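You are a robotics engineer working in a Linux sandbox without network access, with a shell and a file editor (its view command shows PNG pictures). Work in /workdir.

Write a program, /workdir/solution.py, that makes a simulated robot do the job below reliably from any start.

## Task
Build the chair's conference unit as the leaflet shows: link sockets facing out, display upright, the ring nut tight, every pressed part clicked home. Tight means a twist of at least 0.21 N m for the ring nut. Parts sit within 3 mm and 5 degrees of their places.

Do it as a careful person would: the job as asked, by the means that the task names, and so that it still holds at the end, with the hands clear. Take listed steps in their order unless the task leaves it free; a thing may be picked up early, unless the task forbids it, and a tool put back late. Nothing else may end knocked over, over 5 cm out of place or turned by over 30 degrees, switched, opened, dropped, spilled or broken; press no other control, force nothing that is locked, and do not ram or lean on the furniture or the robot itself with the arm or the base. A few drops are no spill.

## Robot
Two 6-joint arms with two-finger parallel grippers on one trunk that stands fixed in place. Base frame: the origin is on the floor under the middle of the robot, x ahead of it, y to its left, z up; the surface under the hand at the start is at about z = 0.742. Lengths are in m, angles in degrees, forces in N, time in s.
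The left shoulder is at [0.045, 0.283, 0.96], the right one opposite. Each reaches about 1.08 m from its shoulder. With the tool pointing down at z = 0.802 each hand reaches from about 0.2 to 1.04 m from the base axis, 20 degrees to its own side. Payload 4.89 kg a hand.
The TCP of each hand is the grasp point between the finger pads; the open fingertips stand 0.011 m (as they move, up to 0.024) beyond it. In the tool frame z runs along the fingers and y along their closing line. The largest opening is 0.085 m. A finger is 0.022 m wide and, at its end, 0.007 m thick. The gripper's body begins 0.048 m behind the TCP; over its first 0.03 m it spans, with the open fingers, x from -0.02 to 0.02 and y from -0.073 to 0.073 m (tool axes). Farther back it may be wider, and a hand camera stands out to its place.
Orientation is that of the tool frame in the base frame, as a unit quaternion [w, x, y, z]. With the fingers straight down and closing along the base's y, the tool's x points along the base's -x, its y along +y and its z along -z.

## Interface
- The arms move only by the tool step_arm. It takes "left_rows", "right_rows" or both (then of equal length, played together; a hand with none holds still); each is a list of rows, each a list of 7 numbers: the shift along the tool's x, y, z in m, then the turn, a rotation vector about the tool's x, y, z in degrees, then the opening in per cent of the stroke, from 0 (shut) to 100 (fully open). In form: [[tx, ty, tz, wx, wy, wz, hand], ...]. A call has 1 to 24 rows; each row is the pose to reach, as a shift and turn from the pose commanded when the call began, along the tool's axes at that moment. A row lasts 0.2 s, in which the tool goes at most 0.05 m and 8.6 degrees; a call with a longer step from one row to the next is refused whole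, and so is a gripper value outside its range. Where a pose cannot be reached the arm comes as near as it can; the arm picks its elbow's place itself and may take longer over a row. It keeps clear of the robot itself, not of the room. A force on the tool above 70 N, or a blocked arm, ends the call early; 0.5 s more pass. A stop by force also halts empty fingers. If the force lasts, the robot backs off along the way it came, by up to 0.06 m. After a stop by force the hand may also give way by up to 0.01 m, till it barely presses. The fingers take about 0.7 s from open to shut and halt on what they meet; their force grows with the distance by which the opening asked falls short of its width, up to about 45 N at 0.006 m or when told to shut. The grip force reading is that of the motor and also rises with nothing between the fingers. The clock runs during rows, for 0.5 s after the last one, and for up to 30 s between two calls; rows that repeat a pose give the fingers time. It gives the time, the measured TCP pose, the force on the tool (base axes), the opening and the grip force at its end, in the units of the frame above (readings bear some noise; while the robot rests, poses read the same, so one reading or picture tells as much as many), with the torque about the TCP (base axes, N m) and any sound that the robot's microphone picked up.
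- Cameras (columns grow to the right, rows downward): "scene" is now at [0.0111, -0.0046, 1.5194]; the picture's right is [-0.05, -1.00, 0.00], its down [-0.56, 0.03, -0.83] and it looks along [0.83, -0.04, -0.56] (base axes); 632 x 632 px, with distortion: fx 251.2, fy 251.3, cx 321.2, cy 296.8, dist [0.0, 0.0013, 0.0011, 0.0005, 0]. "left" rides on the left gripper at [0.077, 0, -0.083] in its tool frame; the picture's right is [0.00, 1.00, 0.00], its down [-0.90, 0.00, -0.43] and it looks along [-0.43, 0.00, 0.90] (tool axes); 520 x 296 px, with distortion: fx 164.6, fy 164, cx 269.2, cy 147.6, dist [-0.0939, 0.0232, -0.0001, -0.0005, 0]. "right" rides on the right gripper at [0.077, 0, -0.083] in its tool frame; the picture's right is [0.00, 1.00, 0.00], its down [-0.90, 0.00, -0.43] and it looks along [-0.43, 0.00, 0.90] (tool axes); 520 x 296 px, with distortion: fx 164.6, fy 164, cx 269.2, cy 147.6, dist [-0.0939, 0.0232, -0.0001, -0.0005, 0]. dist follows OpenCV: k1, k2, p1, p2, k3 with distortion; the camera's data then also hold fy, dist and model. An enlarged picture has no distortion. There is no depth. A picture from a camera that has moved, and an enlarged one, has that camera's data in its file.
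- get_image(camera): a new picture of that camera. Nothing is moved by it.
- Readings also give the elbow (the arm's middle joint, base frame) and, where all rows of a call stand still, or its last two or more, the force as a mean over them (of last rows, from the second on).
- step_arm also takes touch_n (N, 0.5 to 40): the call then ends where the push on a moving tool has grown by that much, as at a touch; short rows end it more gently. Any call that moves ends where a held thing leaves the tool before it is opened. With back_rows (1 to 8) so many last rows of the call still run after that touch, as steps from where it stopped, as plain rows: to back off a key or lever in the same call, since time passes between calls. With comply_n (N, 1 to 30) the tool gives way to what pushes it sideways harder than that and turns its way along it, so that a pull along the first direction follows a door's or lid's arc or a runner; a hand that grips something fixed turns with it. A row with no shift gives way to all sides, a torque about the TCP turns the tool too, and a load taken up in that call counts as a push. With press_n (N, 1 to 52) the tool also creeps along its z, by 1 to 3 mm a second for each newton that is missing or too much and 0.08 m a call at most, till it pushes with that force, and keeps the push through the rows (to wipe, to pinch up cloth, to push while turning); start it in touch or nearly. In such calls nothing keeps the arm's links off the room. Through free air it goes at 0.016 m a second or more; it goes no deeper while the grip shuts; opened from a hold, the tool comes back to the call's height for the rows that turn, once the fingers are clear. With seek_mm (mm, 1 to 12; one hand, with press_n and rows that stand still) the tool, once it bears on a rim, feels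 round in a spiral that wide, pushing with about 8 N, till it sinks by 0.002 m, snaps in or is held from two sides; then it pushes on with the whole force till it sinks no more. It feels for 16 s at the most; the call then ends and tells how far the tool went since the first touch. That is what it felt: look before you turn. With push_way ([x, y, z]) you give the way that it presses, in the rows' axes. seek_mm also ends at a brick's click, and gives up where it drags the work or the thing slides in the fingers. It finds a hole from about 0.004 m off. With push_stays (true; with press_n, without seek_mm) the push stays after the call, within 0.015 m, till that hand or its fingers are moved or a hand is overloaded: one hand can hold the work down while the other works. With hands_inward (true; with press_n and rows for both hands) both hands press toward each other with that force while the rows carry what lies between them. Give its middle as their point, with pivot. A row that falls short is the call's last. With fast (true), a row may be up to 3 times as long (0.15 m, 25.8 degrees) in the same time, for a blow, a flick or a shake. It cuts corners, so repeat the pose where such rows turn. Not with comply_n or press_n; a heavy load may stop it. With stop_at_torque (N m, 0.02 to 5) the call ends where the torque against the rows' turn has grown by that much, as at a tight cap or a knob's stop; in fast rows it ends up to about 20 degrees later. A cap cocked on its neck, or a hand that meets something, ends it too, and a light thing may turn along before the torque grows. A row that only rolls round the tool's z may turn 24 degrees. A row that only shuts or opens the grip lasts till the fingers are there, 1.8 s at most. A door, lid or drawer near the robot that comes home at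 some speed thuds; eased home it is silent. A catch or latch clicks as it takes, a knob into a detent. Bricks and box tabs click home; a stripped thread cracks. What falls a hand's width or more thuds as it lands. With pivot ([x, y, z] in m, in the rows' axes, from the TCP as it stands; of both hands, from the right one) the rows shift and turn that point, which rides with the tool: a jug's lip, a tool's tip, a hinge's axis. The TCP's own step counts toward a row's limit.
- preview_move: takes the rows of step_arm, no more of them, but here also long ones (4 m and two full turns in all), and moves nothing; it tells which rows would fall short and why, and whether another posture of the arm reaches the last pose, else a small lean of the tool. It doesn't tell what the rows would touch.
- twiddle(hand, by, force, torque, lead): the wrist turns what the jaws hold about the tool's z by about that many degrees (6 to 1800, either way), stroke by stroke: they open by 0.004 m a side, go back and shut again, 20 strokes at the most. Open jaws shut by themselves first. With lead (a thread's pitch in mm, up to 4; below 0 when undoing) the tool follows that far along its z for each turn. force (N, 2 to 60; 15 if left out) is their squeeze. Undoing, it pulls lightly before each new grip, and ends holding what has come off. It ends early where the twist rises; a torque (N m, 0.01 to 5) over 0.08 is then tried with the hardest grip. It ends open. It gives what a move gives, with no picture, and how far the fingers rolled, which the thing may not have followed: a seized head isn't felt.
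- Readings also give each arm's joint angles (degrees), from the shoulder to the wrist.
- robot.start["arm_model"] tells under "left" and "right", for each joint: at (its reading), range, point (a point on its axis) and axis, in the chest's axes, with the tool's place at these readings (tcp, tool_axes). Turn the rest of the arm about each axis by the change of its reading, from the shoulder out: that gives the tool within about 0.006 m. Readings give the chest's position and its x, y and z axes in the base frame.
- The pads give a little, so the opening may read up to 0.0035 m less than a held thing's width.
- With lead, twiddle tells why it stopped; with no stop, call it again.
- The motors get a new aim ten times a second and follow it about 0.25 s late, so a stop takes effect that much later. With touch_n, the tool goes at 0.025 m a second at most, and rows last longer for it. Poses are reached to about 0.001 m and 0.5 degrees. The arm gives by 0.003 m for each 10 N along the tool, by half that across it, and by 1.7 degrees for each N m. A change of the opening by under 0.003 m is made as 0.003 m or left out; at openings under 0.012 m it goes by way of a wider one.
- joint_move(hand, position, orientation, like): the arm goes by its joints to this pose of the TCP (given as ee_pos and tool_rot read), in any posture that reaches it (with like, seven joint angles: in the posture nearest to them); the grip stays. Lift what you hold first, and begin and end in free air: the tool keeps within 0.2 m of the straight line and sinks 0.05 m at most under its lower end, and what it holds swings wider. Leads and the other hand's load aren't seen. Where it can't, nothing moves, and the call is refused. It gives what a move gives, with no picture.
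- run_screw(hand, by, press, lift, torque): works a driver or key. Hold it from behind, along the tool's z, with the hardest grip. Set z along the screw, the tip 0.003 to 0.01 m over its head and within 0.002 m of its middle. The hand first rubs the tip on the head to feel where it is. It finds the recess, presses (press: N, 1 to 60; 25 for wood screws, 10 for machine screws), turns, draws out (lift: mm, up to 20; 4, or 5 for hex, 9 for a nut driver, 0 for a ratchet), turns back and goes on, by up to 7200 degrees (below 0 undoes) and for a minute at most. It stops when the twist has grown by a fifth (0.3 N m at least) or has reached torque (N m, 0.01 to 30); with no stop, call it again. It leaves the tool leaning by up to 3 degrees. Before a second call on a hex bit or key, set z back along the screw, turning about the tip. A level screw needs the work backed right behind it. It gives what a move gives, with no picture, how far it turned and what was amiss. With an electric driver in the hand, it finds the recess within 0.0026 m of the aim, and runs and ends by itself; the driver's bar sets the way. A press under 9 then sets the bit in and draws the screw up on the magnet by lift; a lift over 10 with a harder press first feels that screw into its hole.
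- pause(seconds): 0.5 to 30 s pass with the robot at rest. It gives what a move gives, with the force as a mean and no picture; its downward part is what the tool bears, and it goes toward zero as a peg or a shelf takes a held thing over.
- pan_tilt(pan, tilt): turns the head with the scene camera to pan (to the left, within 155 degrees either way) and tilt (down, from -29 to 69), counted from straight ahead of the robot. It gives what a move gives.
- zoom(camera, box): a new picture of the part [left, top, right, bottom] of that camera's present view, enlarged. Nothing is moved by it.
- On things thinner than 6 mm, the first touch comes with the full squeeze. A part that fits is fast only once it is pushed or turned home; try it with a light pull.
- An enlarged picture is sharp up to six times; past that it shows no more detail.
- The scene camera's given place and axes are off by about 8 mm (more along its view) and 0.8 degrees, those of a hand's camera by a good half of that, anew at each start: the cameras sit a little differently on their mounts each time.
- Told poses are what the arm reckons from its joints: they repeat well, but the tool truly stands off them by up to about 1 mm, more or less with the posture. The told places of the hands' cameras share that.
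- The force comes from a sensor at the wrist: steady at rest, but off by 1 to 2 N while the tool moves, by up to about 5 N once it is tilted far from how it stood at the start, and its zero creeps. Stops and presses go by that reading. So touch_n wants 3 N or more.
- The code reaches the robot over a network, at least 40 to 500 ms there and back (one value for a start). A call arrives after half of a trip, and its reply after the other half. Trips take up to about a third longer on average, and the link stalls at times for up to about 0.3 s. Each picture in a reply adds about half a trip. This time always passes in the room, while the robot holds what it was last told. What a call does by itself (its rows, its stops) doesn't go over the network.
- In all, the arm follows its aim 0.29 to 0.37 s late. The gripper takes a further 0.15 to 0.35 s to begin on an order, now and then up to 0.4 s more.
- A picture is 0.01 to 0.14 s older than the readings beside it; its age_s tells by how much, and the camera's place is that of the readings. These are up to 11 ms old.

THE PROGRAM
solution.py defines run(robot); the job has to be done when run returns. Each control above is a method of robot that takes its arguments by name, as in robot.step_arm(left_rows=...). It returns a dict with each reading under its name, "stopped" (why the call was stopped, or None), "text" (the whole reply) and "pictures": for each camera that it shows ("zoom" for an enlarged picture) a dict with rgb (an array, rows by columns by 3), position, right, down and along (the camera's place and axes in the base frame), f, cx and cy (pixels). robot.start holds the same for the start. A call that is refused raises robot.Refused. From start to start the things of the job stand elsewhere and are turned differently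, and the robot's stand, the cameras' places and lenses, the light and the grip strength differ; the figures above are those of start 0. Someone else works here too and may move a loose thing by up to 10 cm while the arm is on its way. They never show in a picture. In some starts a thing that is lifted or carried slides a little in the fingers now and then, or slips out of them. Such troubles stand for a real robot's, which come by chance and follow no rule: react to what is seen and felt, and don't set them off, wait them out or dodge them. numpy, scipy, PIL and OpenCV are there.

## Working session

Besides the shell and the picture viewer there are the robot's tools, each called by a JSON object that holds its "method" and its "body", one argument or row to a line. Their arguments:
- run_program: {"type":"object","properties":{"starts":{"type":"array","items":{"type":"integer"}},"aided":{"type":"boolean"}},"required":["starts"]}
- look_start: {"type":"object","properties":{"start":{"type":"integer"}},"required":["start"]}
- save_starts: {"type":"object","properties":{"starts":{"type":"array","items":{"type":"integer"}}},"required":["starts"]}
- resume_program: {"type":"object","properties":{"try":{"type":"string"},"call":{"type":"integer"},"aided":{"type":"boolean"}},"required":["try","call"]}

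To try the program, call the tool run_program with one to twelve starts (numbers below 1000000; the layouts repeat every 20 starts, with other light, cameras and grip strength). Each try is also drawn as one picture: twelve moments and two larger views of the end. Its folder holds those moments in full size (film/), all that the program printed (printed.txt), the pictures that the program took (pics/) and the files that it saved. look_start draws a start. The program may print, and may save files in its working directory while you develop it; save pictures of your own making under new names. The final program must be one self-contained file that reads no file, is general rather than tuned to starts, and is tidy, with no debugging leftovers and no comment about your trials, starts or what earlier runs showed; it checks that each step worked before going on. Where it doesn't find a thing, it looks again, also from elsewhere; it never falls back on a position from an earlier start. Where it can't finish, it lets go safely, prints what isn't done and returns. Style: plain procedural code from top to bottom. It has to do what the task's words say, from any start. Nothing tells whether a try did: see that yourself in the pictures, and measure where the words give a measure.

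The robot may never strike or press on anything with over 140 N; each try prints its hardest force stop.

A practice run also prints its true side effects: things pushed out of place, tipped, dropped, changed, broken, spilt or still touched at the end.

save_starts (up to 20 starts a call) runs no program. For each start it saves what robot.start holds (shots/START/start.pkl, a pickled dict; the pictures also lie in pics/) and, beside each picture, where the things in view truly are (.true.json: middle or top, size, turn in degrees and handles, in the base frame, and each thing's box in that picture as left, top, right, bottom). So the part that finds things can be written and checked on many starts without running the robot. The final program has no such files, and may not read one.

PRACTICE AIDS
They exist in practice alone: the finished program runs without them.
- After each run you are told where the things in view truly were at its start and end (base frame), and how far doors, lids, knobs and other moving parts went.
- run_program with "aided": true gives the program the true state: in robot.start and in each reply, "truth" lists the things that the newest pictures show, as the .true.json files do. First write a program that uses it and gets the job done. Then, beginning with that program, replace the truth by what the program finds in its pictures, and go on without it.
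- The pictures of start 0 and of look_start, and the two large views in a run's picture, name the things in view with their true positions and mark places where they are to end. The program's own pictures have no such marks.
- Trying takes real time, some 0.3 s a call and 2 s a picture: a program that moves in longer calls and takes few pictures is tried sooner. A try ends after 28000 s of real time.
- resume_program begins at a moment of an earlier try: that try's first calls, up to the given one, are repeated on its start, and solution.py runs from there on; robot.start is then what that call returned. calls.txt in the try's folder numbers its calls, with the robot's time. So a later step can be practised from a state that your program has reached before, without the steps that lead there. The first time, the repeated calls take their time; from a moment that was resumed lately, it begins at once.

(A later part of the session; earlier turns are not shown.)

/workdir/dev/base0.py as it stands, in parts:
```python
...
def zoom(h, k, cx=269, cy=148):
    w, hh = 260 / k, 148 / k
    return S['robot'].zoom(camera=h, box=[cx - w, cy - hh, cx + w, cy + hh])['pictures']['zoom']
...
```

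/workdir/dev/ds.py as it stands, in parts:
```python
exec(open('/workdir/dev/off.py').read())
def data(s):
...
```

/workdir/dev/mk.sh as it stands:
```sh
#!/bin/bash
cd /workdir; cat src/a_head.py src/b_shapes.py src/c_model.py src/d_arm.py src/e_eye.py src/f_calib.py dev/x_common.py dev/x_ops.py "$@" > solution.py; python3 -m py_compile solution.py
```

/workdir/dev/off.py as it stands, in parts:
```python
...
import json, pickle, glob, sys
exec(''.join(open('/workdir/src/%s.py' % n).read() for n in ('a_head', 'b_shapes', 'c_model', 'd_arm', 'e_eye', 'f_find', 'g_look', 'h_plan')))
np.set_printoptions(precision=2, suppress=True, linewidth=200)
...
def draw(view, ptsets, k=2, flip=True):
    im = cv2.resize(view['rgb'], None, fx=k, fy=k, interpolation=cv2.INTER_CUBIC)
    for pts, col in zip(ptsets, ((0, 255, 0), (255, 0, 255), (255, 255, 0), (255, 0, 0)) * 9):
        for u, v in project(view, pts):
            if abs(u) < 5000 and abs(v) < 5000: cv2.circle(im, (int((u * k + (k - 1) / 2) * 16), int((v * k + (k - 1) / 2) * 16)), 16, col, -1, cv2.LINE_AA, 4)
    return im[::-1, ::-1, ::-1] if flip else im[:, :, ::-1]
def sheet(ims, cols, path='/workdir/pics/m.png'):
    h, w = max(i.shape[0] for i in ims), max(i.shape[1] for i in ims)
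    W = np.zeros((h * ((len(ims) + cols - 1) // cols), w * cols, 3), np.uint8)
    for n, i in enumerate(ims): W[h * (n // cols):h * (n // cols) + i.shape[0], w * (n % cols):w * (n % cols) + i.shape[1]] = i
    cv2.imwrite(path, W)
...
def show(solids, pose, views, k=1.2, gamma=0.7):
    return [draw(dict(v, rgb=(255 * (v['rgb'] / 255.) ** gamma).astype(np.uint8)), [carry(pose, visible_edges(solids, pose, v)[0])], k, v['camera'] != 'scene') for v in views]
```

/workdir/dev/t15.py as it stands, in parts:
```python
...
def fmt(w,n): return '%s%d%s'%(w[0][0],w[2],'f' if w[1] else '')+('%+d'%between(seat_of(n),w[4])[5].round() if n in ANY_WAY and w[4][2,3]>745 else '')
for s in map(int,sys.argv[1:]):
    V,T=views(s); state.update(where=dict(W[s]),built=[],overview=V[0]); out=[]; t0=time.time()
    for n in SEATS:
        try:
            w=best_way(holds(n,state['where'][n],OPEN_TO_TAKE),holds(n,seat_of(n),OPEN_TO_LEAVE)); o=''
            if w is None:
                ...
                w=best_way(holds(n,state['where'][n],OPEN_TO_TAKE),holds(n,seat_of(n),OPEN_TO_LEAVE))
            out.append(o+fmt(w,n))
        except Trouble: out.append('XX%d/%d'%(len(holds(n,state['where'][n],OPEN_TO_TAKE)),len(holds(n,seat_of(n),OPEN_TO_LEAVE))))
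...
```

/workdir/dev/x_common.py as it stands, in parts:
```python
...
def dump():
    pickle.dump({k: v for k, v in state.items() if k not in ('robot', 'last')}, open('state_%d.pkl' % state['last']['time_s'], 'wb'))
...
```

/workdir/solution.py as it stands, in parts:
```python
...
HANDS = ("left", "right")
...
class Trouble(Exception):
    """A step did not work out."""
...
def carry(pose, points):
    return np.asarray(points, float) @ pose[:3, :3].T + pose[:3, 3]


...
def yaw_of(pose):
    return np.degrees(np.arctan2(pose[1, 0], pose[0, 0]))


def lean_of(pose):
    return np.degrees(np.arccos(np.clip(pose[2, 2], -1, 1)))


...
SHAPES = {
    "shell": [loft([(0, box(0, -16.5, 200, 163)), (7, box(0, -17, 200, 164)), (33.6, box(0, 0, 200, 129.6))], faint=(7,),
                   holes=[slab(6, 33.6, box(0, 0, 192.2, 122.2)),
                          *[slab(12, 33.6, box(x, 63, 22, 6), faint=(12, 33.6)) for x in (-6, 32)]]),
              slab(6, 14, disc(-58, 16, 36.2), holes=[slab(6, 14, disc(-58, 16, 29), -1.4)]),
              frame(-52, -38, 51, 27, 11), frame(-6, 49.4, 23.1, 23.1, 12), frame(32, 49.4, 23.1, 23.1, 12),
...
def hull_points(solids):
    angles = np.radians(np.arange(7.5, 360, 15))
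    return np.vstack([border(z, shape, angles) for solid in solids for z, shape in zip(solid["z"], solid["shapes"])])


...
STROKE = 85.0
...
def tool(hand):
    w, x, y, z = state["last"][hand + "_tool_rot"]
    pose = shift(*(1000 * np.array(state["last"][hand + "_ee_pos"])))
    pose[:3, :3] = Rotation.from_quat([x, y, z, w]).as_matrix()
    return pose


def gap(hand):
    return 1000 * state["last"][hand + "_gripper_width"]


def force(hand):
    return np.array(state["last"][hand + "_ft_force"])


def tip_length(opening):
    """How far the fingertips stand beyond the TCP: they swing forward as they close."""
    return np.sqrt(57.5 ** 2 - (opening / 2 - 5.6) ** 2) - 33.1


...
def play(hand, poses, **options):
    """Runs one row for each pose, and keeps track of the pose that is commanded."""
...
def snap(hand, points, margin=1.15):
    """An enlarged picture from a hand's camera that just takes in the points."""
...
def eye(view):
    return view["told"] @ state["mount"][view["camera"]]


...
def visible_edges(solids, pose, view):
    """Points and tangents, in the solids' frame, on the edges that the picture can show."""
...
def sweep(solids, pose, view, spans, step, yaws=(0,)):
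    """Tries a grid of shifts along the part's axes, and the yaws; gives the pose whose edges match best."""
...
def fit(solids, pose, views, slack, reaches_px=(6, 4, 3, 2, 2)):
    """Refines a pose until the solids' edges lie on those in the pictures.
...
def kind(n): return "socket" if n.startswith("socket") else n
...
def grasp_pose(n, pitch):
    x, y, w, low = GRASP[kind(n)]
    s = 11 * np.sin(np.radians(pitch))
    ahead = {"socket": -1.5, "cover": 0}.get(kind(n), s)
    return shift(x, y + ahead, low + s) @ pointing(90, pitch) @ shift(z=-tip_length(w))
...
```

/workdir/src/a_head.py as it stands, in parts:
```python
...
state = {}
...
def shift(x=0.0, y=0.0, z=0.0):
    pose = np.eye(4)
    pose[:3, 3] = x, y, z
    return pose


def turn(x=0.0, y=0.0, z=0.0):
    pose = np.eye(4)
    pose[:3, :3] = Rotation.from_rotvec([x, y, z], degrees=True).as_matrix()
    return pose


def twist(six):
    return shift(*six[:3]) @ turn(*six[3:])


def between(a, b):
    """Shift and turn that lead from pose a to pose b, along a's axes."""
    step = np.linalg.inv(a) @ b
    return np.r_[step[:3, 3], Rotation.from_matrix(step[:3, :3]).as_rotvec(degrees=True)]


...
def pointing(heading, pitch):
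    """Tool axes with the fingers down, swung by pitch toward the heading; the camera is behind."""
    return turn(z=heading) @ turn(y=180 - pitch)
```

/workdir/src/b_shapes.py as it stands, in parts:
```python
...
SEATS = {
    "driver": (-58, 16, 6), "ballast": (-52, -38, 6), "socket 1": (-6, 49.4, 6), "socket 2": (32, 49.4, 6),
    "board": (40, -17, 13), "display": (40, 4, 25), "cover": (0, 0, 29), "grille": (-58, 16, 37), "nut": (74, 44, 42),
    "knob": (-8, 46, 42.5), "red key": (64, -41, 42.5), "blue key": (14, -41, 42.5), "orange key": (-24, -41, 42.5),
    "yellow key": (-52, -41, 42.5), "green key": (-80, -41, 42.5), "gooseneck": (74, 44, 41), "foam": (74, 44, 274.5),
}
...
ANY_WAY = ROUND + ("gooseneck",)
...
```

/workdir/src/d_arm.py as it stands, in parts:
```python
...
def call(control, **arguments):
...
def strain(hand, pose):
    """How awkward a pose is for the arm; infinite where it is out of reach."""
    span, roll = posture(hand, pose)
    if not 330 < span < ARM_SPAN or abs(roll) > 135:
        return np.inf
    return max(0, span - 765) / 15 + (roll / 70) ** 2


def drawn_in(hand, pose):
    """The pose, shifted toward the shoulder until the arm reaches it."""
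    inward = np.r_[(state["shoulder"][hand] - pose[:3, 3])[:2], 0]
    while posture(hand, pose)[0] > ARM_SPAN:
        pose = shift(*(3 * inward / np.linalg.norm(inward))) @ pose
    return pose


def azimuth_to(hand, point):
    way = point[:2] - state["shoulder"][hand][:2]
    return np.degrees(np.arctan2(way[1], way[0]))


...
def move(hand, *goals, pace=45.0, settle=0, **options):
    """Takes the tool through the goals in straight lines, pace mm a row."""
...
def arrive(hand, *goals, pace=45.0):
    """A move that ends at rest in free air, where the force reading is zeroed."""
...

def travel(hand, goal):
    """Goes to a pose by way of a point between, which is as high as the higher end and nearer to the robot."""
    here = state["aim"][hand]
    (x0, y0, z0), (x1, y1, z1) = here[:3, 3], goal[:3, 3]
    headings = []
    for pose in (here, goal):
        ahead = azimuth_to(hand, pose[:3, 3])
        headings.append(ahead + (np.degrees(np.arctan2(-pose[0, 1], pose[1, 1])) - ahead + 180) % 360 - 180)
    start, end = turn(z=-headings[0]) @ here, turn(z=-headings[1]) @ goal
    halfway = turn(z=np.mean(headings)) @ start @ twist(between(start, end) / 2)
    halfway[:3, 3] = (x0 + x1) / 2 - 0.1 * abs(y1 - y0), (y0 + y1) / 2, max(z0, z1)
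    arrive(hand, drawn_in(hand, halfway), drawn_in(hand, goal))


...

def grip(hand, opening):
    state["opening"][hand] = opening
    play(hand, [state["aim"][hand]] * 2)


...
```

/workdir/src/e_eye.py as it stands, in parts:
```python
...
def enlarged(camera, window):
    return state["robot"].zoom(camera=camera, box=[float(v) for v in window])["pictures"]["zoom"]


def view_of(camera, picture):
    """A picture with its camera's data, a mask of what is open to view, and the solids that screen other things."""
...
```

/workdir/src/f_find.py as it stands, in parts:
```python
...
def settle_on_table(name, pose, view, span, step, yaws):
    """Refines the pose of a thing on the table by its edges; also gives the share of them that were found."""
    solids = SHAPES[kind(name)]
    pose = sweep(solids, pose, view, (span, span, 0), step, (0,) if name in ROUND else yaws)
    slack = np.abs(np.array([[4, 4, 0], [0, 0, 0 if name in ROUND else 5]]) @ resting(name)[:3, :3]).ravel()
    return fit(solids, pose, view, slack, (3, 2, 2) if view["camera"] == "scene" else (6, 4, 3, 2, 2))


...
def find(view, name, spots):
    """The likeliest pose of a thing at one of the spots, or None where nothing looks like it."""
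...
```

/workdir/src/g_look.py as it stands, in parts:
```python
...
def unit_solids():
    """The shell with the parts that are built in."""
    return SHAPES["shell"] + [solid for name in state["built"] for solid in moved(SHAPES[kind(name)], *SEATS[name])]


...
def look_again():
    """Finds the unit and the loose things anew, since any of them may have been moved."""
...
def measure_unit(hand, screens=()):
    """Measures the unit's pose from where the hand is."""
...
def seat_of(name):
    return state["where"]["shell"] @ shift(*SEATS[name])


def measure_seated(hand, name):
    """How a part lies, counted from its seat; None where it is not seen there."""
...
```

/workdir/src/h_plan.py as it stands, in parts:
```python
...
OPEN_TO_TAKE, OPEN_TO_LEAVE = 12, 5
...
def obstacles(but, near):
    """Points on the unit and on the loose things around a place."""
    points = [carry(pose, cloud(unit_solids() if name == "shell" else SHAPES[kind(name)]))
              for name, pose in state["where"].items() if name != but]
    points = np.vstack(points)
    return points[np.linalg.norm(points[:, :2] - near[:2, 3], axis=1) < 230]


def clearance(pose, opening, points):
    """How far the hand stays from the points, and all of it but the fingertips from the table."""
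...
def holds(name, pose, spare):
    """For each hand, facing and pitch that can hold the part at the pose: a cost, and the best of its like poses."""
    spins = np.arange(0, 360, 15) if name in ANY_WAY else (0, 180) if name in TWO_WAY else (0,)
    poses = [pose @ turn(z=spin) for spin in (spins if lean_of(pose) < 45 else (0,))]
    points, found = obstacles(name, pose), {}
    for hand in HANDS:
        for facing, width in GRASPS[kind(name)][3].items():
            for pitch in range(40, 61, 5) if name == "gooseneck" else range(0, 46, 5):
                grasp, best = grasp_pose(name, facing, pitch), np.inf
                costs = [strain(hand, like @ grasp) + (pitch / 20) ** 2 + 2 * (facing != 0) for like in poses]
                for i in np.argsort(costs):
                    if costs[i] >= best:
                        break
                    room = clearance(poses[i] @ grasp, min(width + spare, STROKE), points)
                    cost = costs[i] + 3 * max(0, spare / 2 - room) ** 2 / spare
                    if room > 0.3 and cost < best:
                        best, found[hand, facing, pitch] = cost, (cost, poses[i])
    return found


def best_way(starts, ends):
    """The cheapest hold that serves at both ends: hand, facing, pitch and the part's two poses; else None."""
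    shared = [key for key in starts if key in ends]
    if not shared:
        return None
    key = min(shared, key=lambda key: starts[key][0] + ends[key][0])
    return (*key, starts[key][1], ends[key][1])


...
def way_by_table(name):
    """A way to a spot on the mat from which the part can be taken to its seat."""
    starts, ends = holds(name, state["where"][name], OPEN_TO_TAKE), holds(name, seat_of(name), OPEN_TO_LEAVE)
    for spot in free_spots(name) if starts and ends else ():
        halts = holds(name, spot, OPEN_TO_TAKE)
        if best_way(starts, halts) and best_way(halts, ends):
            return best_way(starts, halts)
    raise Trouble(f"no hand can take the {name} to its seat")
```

View /workdir/runs/002_start0/pics/001_zoom.png

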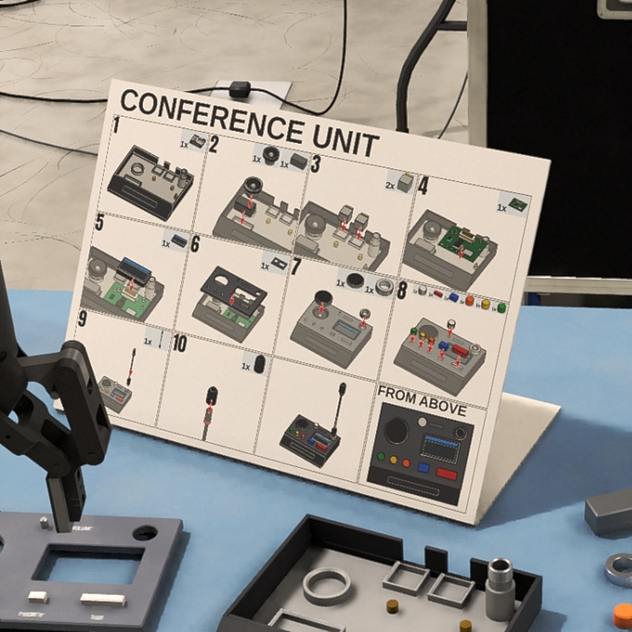

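View /workdir/runs/011_start0/film.png

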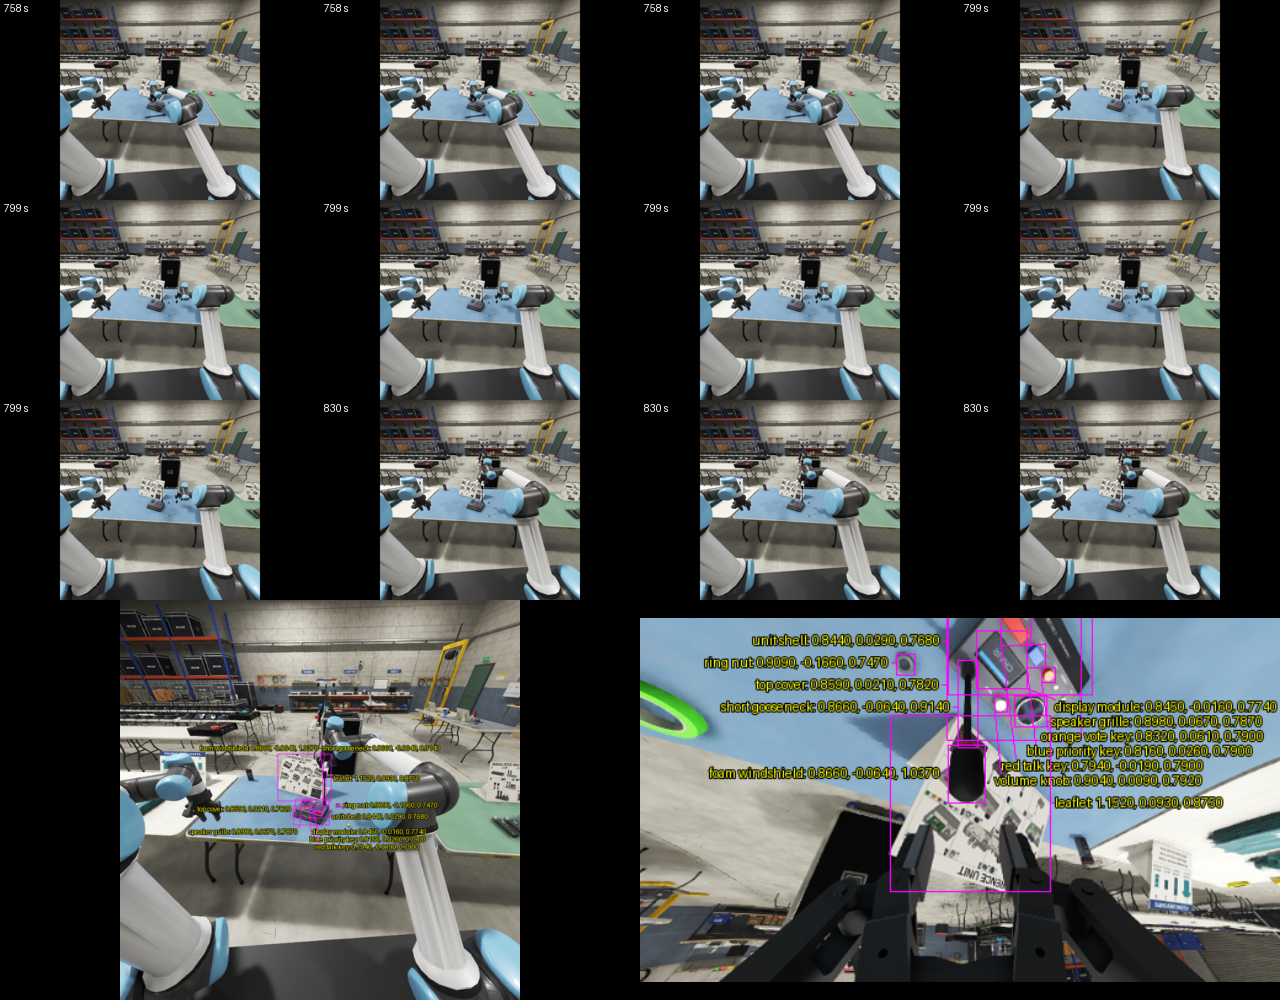

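```bash
cd /workdir && python3 - <<'EOF'
import re
p='src/d_arm.py'; s=open(p).read()
a=s.index('def travel(hand, goal):'); b=s.index('def grip(hand, opening):')
s=s[:a]+'''def raised(hand, pose):
    """The pose, lifted to where the hand and its load pass over everything on the mat."""
    level = state["table"] + (365 if "gooseneck" in state["built"] else 108)
    return drawn_in(hand, shift(z=max(0, level - pose[2, 3])) @ pose)


def rise(hand):
    here = state["aim"][hand]
    lift = (raised(hand, here) - here)[2, 3]
    if lift > 3:
        move(hand, shift(z=min(lift / 2, 25)) @ here, raised(hand, here), pace=25)


def travel(hand, goal):
    """Goes up, across by way of a point between that is nearer to the robot, and down to the goal."""
    rise(hand)
    here, there = state["aim"][hand], raised(hand, goal)
    (x0, y0, z0), (x1, y1, z1) = here[:3, 3], there[:3, 3]
    headings = []
    for pose in (here, there):
        ahead = azimuth_to(hand, pose[:3, 3])
        headings.append(ahead + (np.degrees(np.arctan2(-pose[0, 1], pose[1, 1])) - ahead + 180) % 360 - 180)
    start, end = turn(z=-headings[0]) @ here, turn(z=-headings[1]) @ there
    halfway = turn(z=np.mean(headings)) @ start @ twist(between(start, end) / 2)
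    halfway[:3, 3] = (x0 + x1) / 2 - 0.1 * abs(y1 - y0), (y0 + y1) / 2, max(z0, z1)
    arrive(hand, drawn_in(hand, halfway), there, there, drawn_in(hand, goal))


def park(hand):
    """Takes an arm out to its side, clear of the other one and of the head's view."""
    side = 1 if hand == "left" else -1
    place = shift(380, side * 640, 1030) @ pointing(side * 30, 0)
    if np.linalg.norm(between(place, state["aim"][hand])) > 10:
        travel(hand, place)


def use(hand):
    park("left" if hand == "right" else "right")
    state["hand"] = hand


'''+s[b:]
open(p,'w').write(s)
p='src/e_eye.py'; s=open(p).read()
s=s.replace('''state["robot"].zoom(camera=camera, box=[float(v) for v in window])''','''call("zoom", camera=camera, box=[float(v) for v in window])''')
open(p,'w').write(s)
p='src/h_plan.py'; s=open(p).read()
s=s.replace('''costs = [strain(hand, like @ grasp) + (pitch / 20) ** 2 + 2 * (facing != 0) for like in poses]''',
'''costs = [strain(hand, like @ grasp) + (pitch / 20) ** 2 + 2 * (facing != 0) + (hand != state["hand"])
                         for like in poses]''')
s=s.replace('''def best_way(starts, ends):''','''def holds_at_seat(name):
    """The cover is let go a little above its seat, since one finger reaches through its window."""
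    return holds(name, seat_of(name) @ shift(z=3.5 * (name == "cover")), OPEN_TO_LEAVE)


def best_way(starts, ends):''')
s=s.replace('''holds(name, state["where"][name], OPEN_TO_TAKE), holds(name, seat_of(name), OPEN_TO_LEAVE)''','''holds(name, state["where"][name], OPEN_TO_TAKE), holds_at_seat(name)''')
open(p,'w').write(s)
p='dev/t15.py'; s=open(p).read()
s=s.replace("holds(n,seat_of(n),OPEN_TO_LEAVE)","holds_at_seat(n)").replace("built=[],overview","built=[],hand='right',overview").replace("out.append(o+fmt(w,n))","out.append(o+fmt(w,n)); state['hand']=w[0]; PL[s,n]=w")
s=s.replace("for s in map(int,sys.argv[1:]):","PL={}\nfor s in map(int,sys.argv[1:]):")+"pickle.dump(PL,open('/workdir/dev/plans%s.pkl'%sys.argv[1],'wb'))\n"
open(p,'w').write(s)
EOF
export OMP_NUM_THREADS=1 OPENBLAS_NUM_THREADS=1
(python3 dev/t15.py $(seq 20 29) > /tmp/a.txt 2>&1 &) ; python3 dev/t15.py $(seq 30 39) > /tmp/b.txt 2>&1; sleep 5; cat /tmp/a.txt /tmp/b.txt
```

```text
   driver    ballast   socket 1  socket 2  board     display   cover     grille    nut       knob      red key   blue key  orange ke yellow ke green key gooseneck foam     
20 r20+60    r20       r20       r20       l5        l5        l10       l25+0     r5+45     r15+45    r0        r5        r10+45    r15+60    r20+60    r40+45    r15+45    2s
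21 r25+45    r25       r30       r25       l10       l10       l20       l25+0     r15+30    r25+45    r5        r15       r15+45    r20+60    l5+60     r40+30    r25+30    2s
22 r30+45    r25       r35       l20       l0        l0        l0        l0+0      l5-15     l25+0     l0        r15       r20+45    l0+60     l0+60     l40+0     l20+0     2s
23 r30+45    r20       r20       r25       l5        l5        l20       r20+45    r15+30    r25+45    r0        r10       r15+30    r15+60    r20+45    r40+30    r25+30    2s
24 r30+30    r20       r35       r30       l5        l5        l10       l15-15    l15-15    r35+30    r15       r20       l0-15     l10-60    l0-60     l40-15    l25-30    2s
25 r20+45    r20       r30       r20       l0        l0        l0        l20+0     l5-15     r20+30    r0        r5        r10+45    r10+60    r15+60    r40+15    r20+30    2s
26 r25+45    r20       r20       r20       l5        l5        l5        l25+0     r10+45    r20+45    r0        r10       r15+45    r15+60    l0+60     l40+0     r20+45    2s
27 l25+15    l10       l20       l20       l0        l0        l0        l0+0      l0+0      l0+0      l0        l0        l0+0      l0+60     l0+60     l40+0     l20+0     2s
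28 r25+15    r20       r30       r25       l15       l15       l5        l20-30    l20-45    l35-30    l15       r15       r15+15    l0-60     l5-60     l40-30    l35-45    2s
29 r25+45    r25       r30       r25       l15       l15       l15       l25+0     r15+30    r25+45    r5        r15       r15+45    r20+60    r25+60    r40+30    r25+45    2s
   driver    ballast   socket 1  socket 2  board     display   cover     grille    nut       knob      red key   blue key  orange ke yellow ke green key gooseneck foam     
30 r15+45    r20       r15       r20       l15       l15       l20       r15+45    r5+30     r15+30    r0        r0        r5+45     r5+60     r10+60    r40+30    r15+30    2s
31 r25+30    r25       r0>l10    r25       l5        l5        l15       l20-15    l15-30    l10-15    r10       r15       r15+30    r20+45    l5-60     l40-15    r30+30    2s
32 r5>l15+15 l40       r5>l20    r25>l20   l10       l10       l15       l25+0     l25+0     l25+0     r15       r25       l10+0     l5+60     l15+60    r40+30    r30+45    3s
33 r25+30    r20       r25       r30       l15       l15       l15       r25+30    r20+30    r25+30    r5        r10       r15+30    r20+60    r20+45    r40+15    r30+30    2s
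34 r20+45    r15       r20       r20       r5        l20       l20       r20+45    r10+30    r20+30    r0        r5        r10+45    r10+60    r15+60    r40+30    r20+30    2s
35 r40+30    r35       l10       l30       l5        l5        l0        l20+0     l15-15    l10+0     l0        l5        l0+0      l15-60    l10-60    r40+30    r35+30    2s
36 r25+75    r5>l10    r15       r25       l15       l15       l20       r25+75    r0+60     r15+60    r0        r10       r15+60    r20+60    r25+75    r40+60    r15+60    2s
37 l25+15    l0        l25       l20       l0        l0        l0        l0+0      l0-15     l10+0     l0        l0        l0+0      l0+60     l0+60     l40-15    l15-15    2s
38 l30+15    l15       l20       r30>l20   l0        l0        l0        l5-15     l10-15    l15-15    l5        l0        l0-15     l0-60     l0-60     l40-15    l25-15    2s
39 r25+30    r15       r25       r25       r20       l20       l15       r25+30    r20+15    r25+30    r5        r10       r10+15    r15+45    r20+45    r40+15    r30+15    2s
```

```bash
cd /workdir && cat > src/i_hand.py <<'EOF'
# ---------------------------------------------------------------- taking, setting and pressing

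# Heights above its seat at which a part may first touch, and below which it has found its way in.
DEPTHS = {
    "driver": (9, 3), "ballast": (6, 2.5), "socket": (7, 3), "board": (7, 2.2), "display": (7, 4.5), "cover": (7, 4),
    "grille": (6, 3.7), "nut": (11, 8.5), "knob": (8, 4.5), "red key": (6, 2.5), "blue key": (6, 2.5), "orange key": (6, 2.5),
    "yellow key": (6, 2.5), "green key": (6, 2.5), "gooseneck": (12, 6), "foam": (29, 10),
}
PRESSED = ("display", "grille", "knob", "red key", "blue key", "orange key", "yellow key", "green key", "gooseneck", "foam")


def take_up(name, hand, facing, pitch, pose):
    """Looks at a loose part from close by, grips it and lifts it."""
    grasp, width = grasp_pose(name, facing, pitch), GRASPS[kind(name)][3][facing]
    log("TAKE", name, hand, facing, pitch)  #dbg
    use(hand)
    rise(hand)
    state["opening"][hand] = min(width + OPEN_TO_TAKE, STROKE)
    if name == "gooseneck":
        travel(hand, shift(z=120) @ pose @ shift(z=60) @ grasp)
    else:
        travel(hand, shift(*(20 * (pose @ grasp)[:2, 0]), 110 if name == "cover" else 75) @ pose @ grasp)
    view = snap(hand, carry(pose, hull_points(SHAPES[kind(name)])), 18)
    view["screens"].append((unit_solids(), state["where"]["shell"]))
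    seen, share = settle_on_table(name, pose, view, 13, 0.8, np.arange(-6, 7, 1.5))
    log("seen", between(pose, seen), share, true_off(name, seen)); overlay(view, [(SHAPES[kind(name)], seen)], "take" + name)  #dbg
    if share < 0.5:
        raise Trouble(f"the {name} is not where it was seen")
    state["where"][name] = seen
    move(hand, drawn_in(hand, shift(z=60) @ seen @ grasp), shift(z=28) @ seen @ grasp, pace=25)
    move(hand, seen @ grasp, pace=5, settle=2, touch_n=10)
    grip(hand, 22 if name == "foam" else 0)
    state["load"] = {"name": name, "hand": hand, "width": width, "held": np.linalg.inv(tool(hand)) @ seen}
    log("shut", gap(hand), state["last"][hand + "_grip_force"], between(seen @ grasp, tool(hand)))  #dbg
    check_grip()
    rise(hand)
    check_grip()


def check_grip():
    load = state["load"]
    if not -5 < gap(load["hand"]) - load["width"] < 2:
        raise Trouble(f"the {load['name']} is not rightly in the fingers")


def measure_load():
    """Measures how the part sits in the fingers; its height is taken from the picture only where it has slid."""
    check_grip()
    name, hand = state["load"]["name"], state["load"]["hand"]
    solids = SHAPES[name][:2] if name == "gooseneck" else SHAPES[kind(name)]
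    before = tool(hand) @ state["load"]["held"]
    view = snap(hand, carry(before, hull_points(solids)), 10)
    spin = 0 if name in ANY_WAY else 1
    pose, share = fit(solids, before, view, [1.5, 1.5, 0.1, 1, 1, spin], (10, 6, 4, 3, 2, 2))
    slid, slid_share = fit(solids, sweep(solids, before, view, (6, 6, 6), 1), view, [2, 2, 2, 4, 4, spin], (10, 8, 6, 4, 3, 2, 2))
    log("in hand", between(before, pose), share, "| slid", between(before, slid), slid_share, true_off(name, before))  #dbg
    if slid_share > share + 0.1 or (slid_share > share - 0.05 and np.linalg.norm(between(before, slid)[:3]) > 2):
        pose, share = slid, slid_share
    overlay(view, [(solids, pose)], "hand" + name)  #dbg
    if share < 0.45:
        raise Trouble(f"the {name} is not seen in the fingers")
    state["load"]["held"] = np.linalg.inv(tool(hand)) @ pose


def holding_at(pose):
    """The tool's pose that puts the held part at the given one."""
    return pose @ np.linalg.inv(state["load"]["held"])


def push(hand, goal, limit):
    """Lowers the tool to the goal in short steps, giving way to side forces, until a click or the limit in N.

    Gives the height that is left.
    """
    for _ in range(30):
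        felt, off = force(hand) - state["tare"], (tool(hand) - goal)[:3, 3]
        log("  push", off, felt, (state["aim"][hand] - tool(hand))[:3, 3])  #dbg
        if state["clicked"] or felt[2] > limit or off[2] < -2.5:
            break
        sideways = 0.25 * felt[:2] if np.linalg.norm(felt) > 2.5 else np.clip(-0.3 * off[:2], -0.2, 0.2)
        move(hand, shift(*sideways, -np.clip(0.4 * (limit + 3 - felt[2]), 1, 4)) @ state["aim"][hand], settle=1)
    return off[2]


def let_go():
    """Takes the load off the part, opens the fingers a little and draws them away."""
    load, hand = state["load"], state["load"]["hand"]
    state["load"] = None
    move(hand, tool(hand), pace=10)
    grip(hand, min(max(load["width"], gap(hand)) + OPEN_TO_LEAVE, STROKE))
    back_off(hand, load["name"])


def back_off(hand, name):
    here = state["aim"][hand]
    if name == "gooseneck":
        arrive(hand, here @ shift(z=-80), pace=20)
    else:
        arrive(hand, shift(z=25) @ here, drawn_in(hand, shift(z=60) @ here), pace=15)


def lay_down(pose):
    """Sets the held part on the table."""
    name, hand = state["load"]["name"], state["load"]["hand"]
    travel(hand, shift(z=70) @ holding_at(pose))
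    arrive(hand, shift(z=15) @ holding_at(pose), pace=15)
    push(hand, holding_at(pose), 3)
    state["where"][name] = pose
    let_go()


def head_offset(hand):
    """How far the microphone's head stands off its nominal place."""
    solids, nominal = SHAPES["gooseneck"][3:], seat_of("gooseneck")
    view = snap(hand, carry(nominal, hull_points(solids)), 12)
    pose, share = fit(solids, sweep(solids, nominal, view, (6, 6, 0), 0.5), view, [3, 3, 0.3, 0, 0, 0])
    log("head", between(nominal, pose), share); overlay(view, [(solids, pose)], "head")  #dbg
    return (pose - nominal)[:3, 3] * (share > 0.4)


def insert(end):
    """Sets the held part into its seat, turned as in the given pose; where it bears on a rim, it tries all round."""
    name, hand = state["load"]["name"], state["load"]["hand"]
    touch, inside = DEPTHS[kind(name)]
    spin = np.linalg.inv(seat_of(name)) @ end
    for radius in (0.8, 1.6):
        travel(hand, holding_at(seat_of(name) @ spin @ shift(z=max(touch + 20, 70 - SEATS[name][2]))))
        measure_load()
        measure_unit(hand, [(SHAPES[kind(name)], tool(hand) @ state["load"]["held"])])
        goal = holding_at(seat_of(name) @ spin)
        if name == "foam":
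            goal = shift(*head_offset(hand)) @ goal
        arrive(hand, shift(z=touch + 18) @ goal, pace=15)
        state["clicked"], height = False, touch + 1
        for offset in [0, *(radius * np.exp(1j * np.radians([0, 180, 60, 240, 120, 300])))]:
            spot = shift(offset.real, offset.imag) @ goal
            move(hand, shift(z=height + 1.5) @ spot, pace=5, settle=2, **({} if offset else {"touch_n": 12}))
            height = push(hand, spot, 10)
            log("peck", offset, height, true_seat(name, hand))  #dbg
            if height < inside and name in PRESSED:
                push(hand, spot, 32)
            if height < inside or state["clicked"]:
                return
    raise Trouble(f"the {name} does not go into its seat")


def best_hold(name):
    """The hand, and the tool's pose, that best hold a part in its seat."""
    ends = holds_at_seat(name)
    if not ends:
        raise Trouble(f"no hand reaches the seat of the {name}")
    hand, facing, pitch, _, pose = best_way(ends, ends)
    return hand, pose @ grasp_pose(name, facing, pitch)


def press_home(name):
    """Presses a part that stands in its seat until it clicks: with the shut fingertips, the plug by its cone."""
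    hand, grasp = best_hold(name)
    grasp = np.linalg.inv(seat_of(name)) @ grasp
    use(hand)
    rise(hand)
    state["clicked"] = False
    if name == "gooseneck":
        state["opening"][hand] = 40
        travel(hand, seat_of(name) @ shift(z=30) @ grasp @ shift(z=-80))
        measure_unit(hand)
        goal = seat_of(name) @ shift(z=30) @ grasp
        arrive(hand, goal, pace=15)
        grip(hand, 0)
        push(hand, shift(z=-10) @ goal, 55)
        move(hand, tool(hand), pace=10)
        grip(hand, 40)
    else:
        grasp[:3, 3] = 0, 0, SHAPES[name][-1]["z"][-1]
        grasp = grasp @ shift(-11 * (lean_of(grasp) < 178), 0, -tip_length(0))
        state["opening"][hand] = 0
        travel(hand, seat_of(name) @ shift(z=30) @ grasp)
        measure_unit(hand)
        goal = seat_of(name) @ grasp
        arrive(hand, shift(z=8) @ goal, pace=15)
        push(hand, goal, 55)
    back_off(hand, name)
    if not state["clicked"]:
        raise Trouble(f"the {name} did not click home")


# ---------------------------------------------------------------- the ring nut

def nut_stroke():
    """The hand, its grasp, and the angles between which it can swing round the nut clockwise."""
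    axis, spins = seat_of("nut") @ shift(z=2.5), np.arange(150, -151, -10)
    points, options = obstacles(None, axis), []
    for hand in HANDS:
        for pitch in range(0, 41, 5):
            grasp = grasp_pose("nut", 0, pitch)
            poses = [axis @ turn(z=spin) @ grasp for spin in spins]
            marks = "".join("+" if strain(hand, pose) < 2.5 and clearance(pose, 40, points) > 2 else " " for pose in poses)
            longest = max(marks.split(), key=len, default="")
            usable = spins[marks.find(longest):][:len(longest)][max(0, len(longest) - 13) // 2:][:13]
            if len(usable) > 4:
                options.append((len(usable) - pitch / 5 + 2 * (hand == state["hand"]), hand, grasp, usable[0], usable[-1]))
    if not options:
        raise Trouble("no hand can turn the nut")
    return max(options, key=lambda option: option[0])[1:]


def nut_torque(hand):
    """The torque on the tool about the nut's axis."""
    lever = (tool(hand) - seat_of("nut"))[:3, 3] / 1000
    return state["last"][hand + "_wrist_torque"][2] + np.cross(lever, force(hand))[2]


def tighten():
    """Runs the nut down with a light grip, stroke by stroke, then draws it tight in small steps with a firm one."""
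    hand, grasp, first, last = nut_stroke()
    log("NUT", hand, first, last, 180 - lean_of(grasp))  #dbg

    def swung(spins, height):
        return [seat_of("nut") @ turn(z=spin) @ shift(z=height) @ grasp for spin in spins]

    use(hand)
    rise(hand)
    state["opening"][hand] = 40
    travel(hand, *swung([(first + last) / 2], 40))
    measure_unit(hand)
    move(hand, *swung(np.linspace((first + last) / 2, first, 9), 25))
    move(hand, *swung([first], 3), pace=5, settle=2, touch_n=10)
    run_down, snug = 0, False
    while run_down < 2200:
        zero = nut_torque(hand)
        if snug:
            grip(hand, 0)
            torques = [0]
            for spin in np.arange(first - 2.5, first - 40.1, -2.5):
                if max(torques) < 0.33 and (len(torques) < 8 or max(torques) > 0.12):
                    move(hand, *swung([spin], 2), settle=2)
                    torques.append(nut_torque(hand) - zero)
            log("firm", np.array(torques), true_nut(hand))  #dbg
            run_down, snug = run_down + 40, False
        else:
            grip(hand, 27)
            spins = np.arange(first - 7.5, last - 0.1, -7.5)
            snug = play(hand, swung([*spins, spins[-1]], 1.5), stop_at_torque=0.14)["stopped"] or run_down > 1400
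            run_down, torques = run_down + first - last, [0]
            log("stroke", run_down, nut_torque(hand) - zero, force(hand) - state["tare"], gap(hand), state["last"][hand + "_grip_force"], true_nut(hand))  #dbg
        move(hand, tool(hand))
        grip(hand, 40)
        if max(torques) > 0.27:
            back_off(hand, "nut")
            return
        now = yaw_of(np.linalg.inv(seat_of("nut")) @ tool(hand) @ np.linalg.inv(grasp))
        arrive(hand, *swung(np.linspace(now, first, int((first - now) / 7.5) + 2)[1:], 3))
    back_off(hand, "nut")
    raise Trouble("the nut does not get tight")


EOF
cat > src/j_main.py <<'EOF'
# ---------------------------------------------------------------- the job

def way_to_seat(name):
    return best_way(holds(name, state["where"][name], OPEN_TO_TAKE), holds_at_seat(name))


def build_in(name):
    """Takes a part from the table to its seat, by way of a free spot where no one grasp serves at both."""
    if name not in state["where"]:
        raise Trouble(f"the {name} was not found")
    if way_to_seat(name) is None:
        *hold, spot = way_by_table(name)
        take_up(name, *hold)
        lay_down(spot)
    way = way_to_seat(name)
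    if way is None:
        raise Trouble(f"no hand can take the {name} to its seat")
    take_up(name, *way[:4])
    insert(way[4])
    del state["where"][name]
    let_go()
    measure_seated(way[0], name)
    state["built"].append(name)


def free_hand():
    """After a step has gone wrong: puts back what the hand holds, and takes the hand up."""
    hand, load = state["hand"], state["load"]
    state["aim"][hand] = tool(hand) if state["last"]["stopped"] else state["aim"][hand]
    if load and gap(hand) > 3 and (tool(hand) @ load["held"])[2, 3] > state["where"][load["name"]][2, 3] + 5:
        lay_down(state["where"][load["name"]])
    elif load:
        let_go()
    rise(hand)


def persist(step, *arguments):
    """Runs a step; where it goes wrong, frees the hand, looks at the table anew and runs it again."""
    for tries in range(6):
        try:
            if tries:
                free_hand()
            if tries and step is not get_bearings:
                look_again()
            return step(*arguments)
        except (Trouble, state["robot"].Refused) as trouble:
            reason = str(trouble)
            print("Trouble:", reason[:100]); log("TROUBLE", reason); photo()  #dbg
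    raise Trouble(reason)


def run(robot):
    start = robot.start
    state.update(robot=robot, last=dict(start), lens=start["pictures"], table=742.0, heights={}, where={}, built=[],
                 hand="left", load=None, clicked=False, opening=dict.fromkeys(HANDS, STROKE),
                 mount={camera: np.eye(4) for camera in (*HANDS, "scene")},
                 shoulder={hand: 1000 * np.add(start["chest position"], start["arm_model"][hand]["point"][0]) for hand in HANDS})
    state["aim"] = {hand: tool(hand) for hand in HANDS}
    to_do = list(SEATS)
    try:
        call("pan_tilt", pan=5, tilt=41)
        persist(get_bearings)
        for name in SEATS:
            persist(build_in, name)
            if name in PRESSED and not state["clicked"]:
                persist(press_home, name)
            if name == "nut":
                persist(tighten)
            to_do.remove(name)
            dump()  #dbg
        print("The conference unit is built.")
    except Trouble as trouble:
        print(f"Stopped, because {trouble}. Not done: {', '.join(to_do)}.")
    try:
        free_hand()
        for hand in HANDS:
            park(hand)
    except (Trouble, robot.Refused) as trouble:
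        print(f"The hands could not be taken clear: {trouble}.")
    final_report()  #dbg
EOF
cat > dev/dbg.py <<'EOF'


# ---------------------------------------------------------------- debug only
import pickle, time, os
np.set_printoptions(precision=2, suppress=True, linewidth=250)
TN = {"unit shell": "shell", "steel ballast": "ballast", "main board": "board", "link socket block": "socket", "loudspeaker driver": "driver",
      "top cover": "cover", "display module": "display", "ring nut": "nut", "speaker grille": "grille", "green vote key": "green key",
      "yellow vote key": "yellow key", "orange vote key": "orange key", "blue priority key": "blue key", "red talk key": "red key", "volume knob": "knob",
      "short gooseneck": "gooseneck", "foam windshield": "foam"}
DBG = {"calls": 0, "n": 0}
_call = call
def call(control, **arguments):
    DBG["calls"] += 1
    reply = _call(control, **arguments)
    if reply["stopped"] and "left the tool" in reply["stopped"]:
        h = state["hand"]; log("SLIP", tool(h)[:3, 3], reply["stopped"], gap(h)); print("SLIP", state["load"] and state["load"]["name"], tool(h)[:3, 3])
    return reply
def log(*a):
    with open("log.txt", "a") as f:
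        f.write("%4d %6.1f " % (DBG["calls"], state["last"]["time_s"]) + " ".join("%.2f" % x if isinstance(x, float) else "%.1f%+.1fj" % (x.real, x.imag) if isinstance(x, complex) else str(x) for x in a) + "\n")
def trues(name):
    return [t for t in state["last"].get("truth", []) if TN.get(t["name"]) == kind(name)]
def true_off(name, pose):
    """true centre minus modelled centre in the part's axes, and yaw"""
    c = carry(pose, hull_points(SHAPES[kind(name)])); l = hull_points(SHAPES[kind(name)]); mid = carry(pose, (l.min(axis=0) + l.max(axis=0)) / 2)
    ts = sorted(trues(name), key=lambda t: np.linalg.norm(1000 * np.array(t["centre"]) - mid))
    if not ts: return "T-"
    t = ts[0]; d = 1000 * np.array(t["centre"]) - mid; d[2] = 1000 * t["foot_top_z"][0] - c[:, 2].min()
    return "T%s top %.1f yaw %.0f" % (np.round(d @ pose[:3, :3], 1), 1000 * t["foot_top_z"][1] - c[:, 2].max(), 0 if name in ANY_WAY else (t["yaw"] - yaw_of(pose) + 180) % 360 - 180)
def true_seat(name, hand=None):
    if hand: return ""
    return true_off(name, seat_of(name))
def true_nut(hand):
    if "truth" not in state["last"] or not os.path.exists("/workdir/dev/NUT"): return ""
    call("zoom", camera=hand, box=[220, 120, 320, 176])
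    return [(t["foot_top_z"][0], t["yaw"]) for t in trues("nut")]
def keep(view, items, tag):
    v = {k: view[k] for k in ("camera", "told", "tool", "f", "centre", "screens")}
    v["png"] = cv2.imencode(".png", view["rgb"])[1]; v["open_png"] = cv2.imencode(".png", view["open"])[1]
    os.makedirs("v", exist_ok=True)
    pickle.dump((v, items, {k: state[k] for k in ("mount", "table", "where", "built", "load", "shoulder", "hand")}, state["last"].get("truth")), open("v_%s.pkl" % tag, "wb"))
def overlay(view, items, tag):
    DBG["n"] += 1
    keep(view, items, "%04d_%s" % (DBG["calls"], tag.replace(" ", "")))
def log_things(view):
    missing = [n for n in list(SEATS) + ["leaflet"] if n not in state["where"] and n not in state["built"]]
    log("THINGS missing", missing, {n: (int(p[0, 3]), int(p[1, 3]), int(yaw_of(p))) for n, p in state["where"].items()}, state.pop("dbg", None))
    if missing: print("missing", missing)
    overlay(view, [(SHAPES[kind(n)], p) for n, p in state["where"].items()], "things")
def photo():
    h = state["hand"]
    p = call("zoom", camera=h, box=[110, 20, 430, 202])["pictures"]["zoom"]
    overlay(view_of(h, p), [], "trouble")
    log("TRUTH", [(TN.get(t["name"]), t["centre"], t["foot_top_z"], t["yaw"]) for t in state["last"].get("truth", []) if t["name"] in TN])
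def dump():
    pickle.dump({k: v for k, v in state.items() if k not in ("robot", "last", "overview", "lens")}, open("state_%04d.pkl" % DBG["calls"], "wb"))
def final_report():
    print("t=%.0f calls=%d cpu=%.0f" % (state["last"]["time_s"], DBG["calls"], time.process_time()))
EOF
sed -i '/os.makedirs("v"/d' dev/dbg.py
cat > dev/mk.sh <<'EOF'
#!/bin/bash
# mk.sh [extra files]: debug build;  mk.sh final: clean build
cd /workdir
if [ "$1" = final ]; then cat src/[a-z]_*.py | grep -v '#dbg$' > solution.py
else cat src/[a-z]_*.py dev/dbg.py "$@" > solution.py; fi
python3 -m py_compile solution.py && wc -l solution.py && (python3 -m pyflakes solution.py 2>/dev/null | head -20)
EOF
cat > dev/show.py <<'EOF'
# show.py cols files... : draws kept views with overlays into pics/m.png
exec(open('/workdir/dev/off.py').read())
ims = []
for path in sys.argv[2:]:
    view, items, truth = kept(path)
    view['open'][:] = 1 if 'things' in path else view['open']
    im = np.ascontiguousarray(draw(view, [carry(p, visible_edges(s, p, view)[0]) for s, p in items], 1 if 'things' in path or int(sys.argv[1]) > 2 else 1.5, view['camera'] != 'scene'))
    cv2.putText(im, path.split('runs/')[-1][:-4], (4, 14), 0, 0.5, (0, 255, 255), 1); ims.append(im)
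sheet(ims, int(sys.argv[1]))
EOF
python3 - <<'EOF'
p='/workdir/dev/off.py'; s=open(p).read()
s=s.replace("""exec(''.join(open('/workdir/src/%s.py' % n).read() for n in ('a_head', 'b_shapes', 'c_model', 'd_arm', 'e_eye', 'f_find', 'g_look', 'h_plan')))""","""exec(''.join(open(n).read() for n in sorted(glob.glob('/workdir/src/[a-z]_*.py'))))""")
s+='''
def overlay(*a): pass
def kept(path):
    v, items, st, truth = pickle.load(open(path, 'rb')); state.update(st)
    v['rgb'] = cv2.imdecode(v['png'], -1); v['open'] = cv2.imdecode(v['open_png'], -1); v['smooth'] = cv2.GaussianBlur(v['rgb'].astype(np.float32), (0, 0), 0.7)
    return v, items, truth
'''
open(p,'w').write(s)
EOF
touch dev/NUT; dev/mk.sh; df -h /workdir | tail -1
```

```text
1397 solution.py
/dev/vda        252G  2.0G   80G   3% /
```

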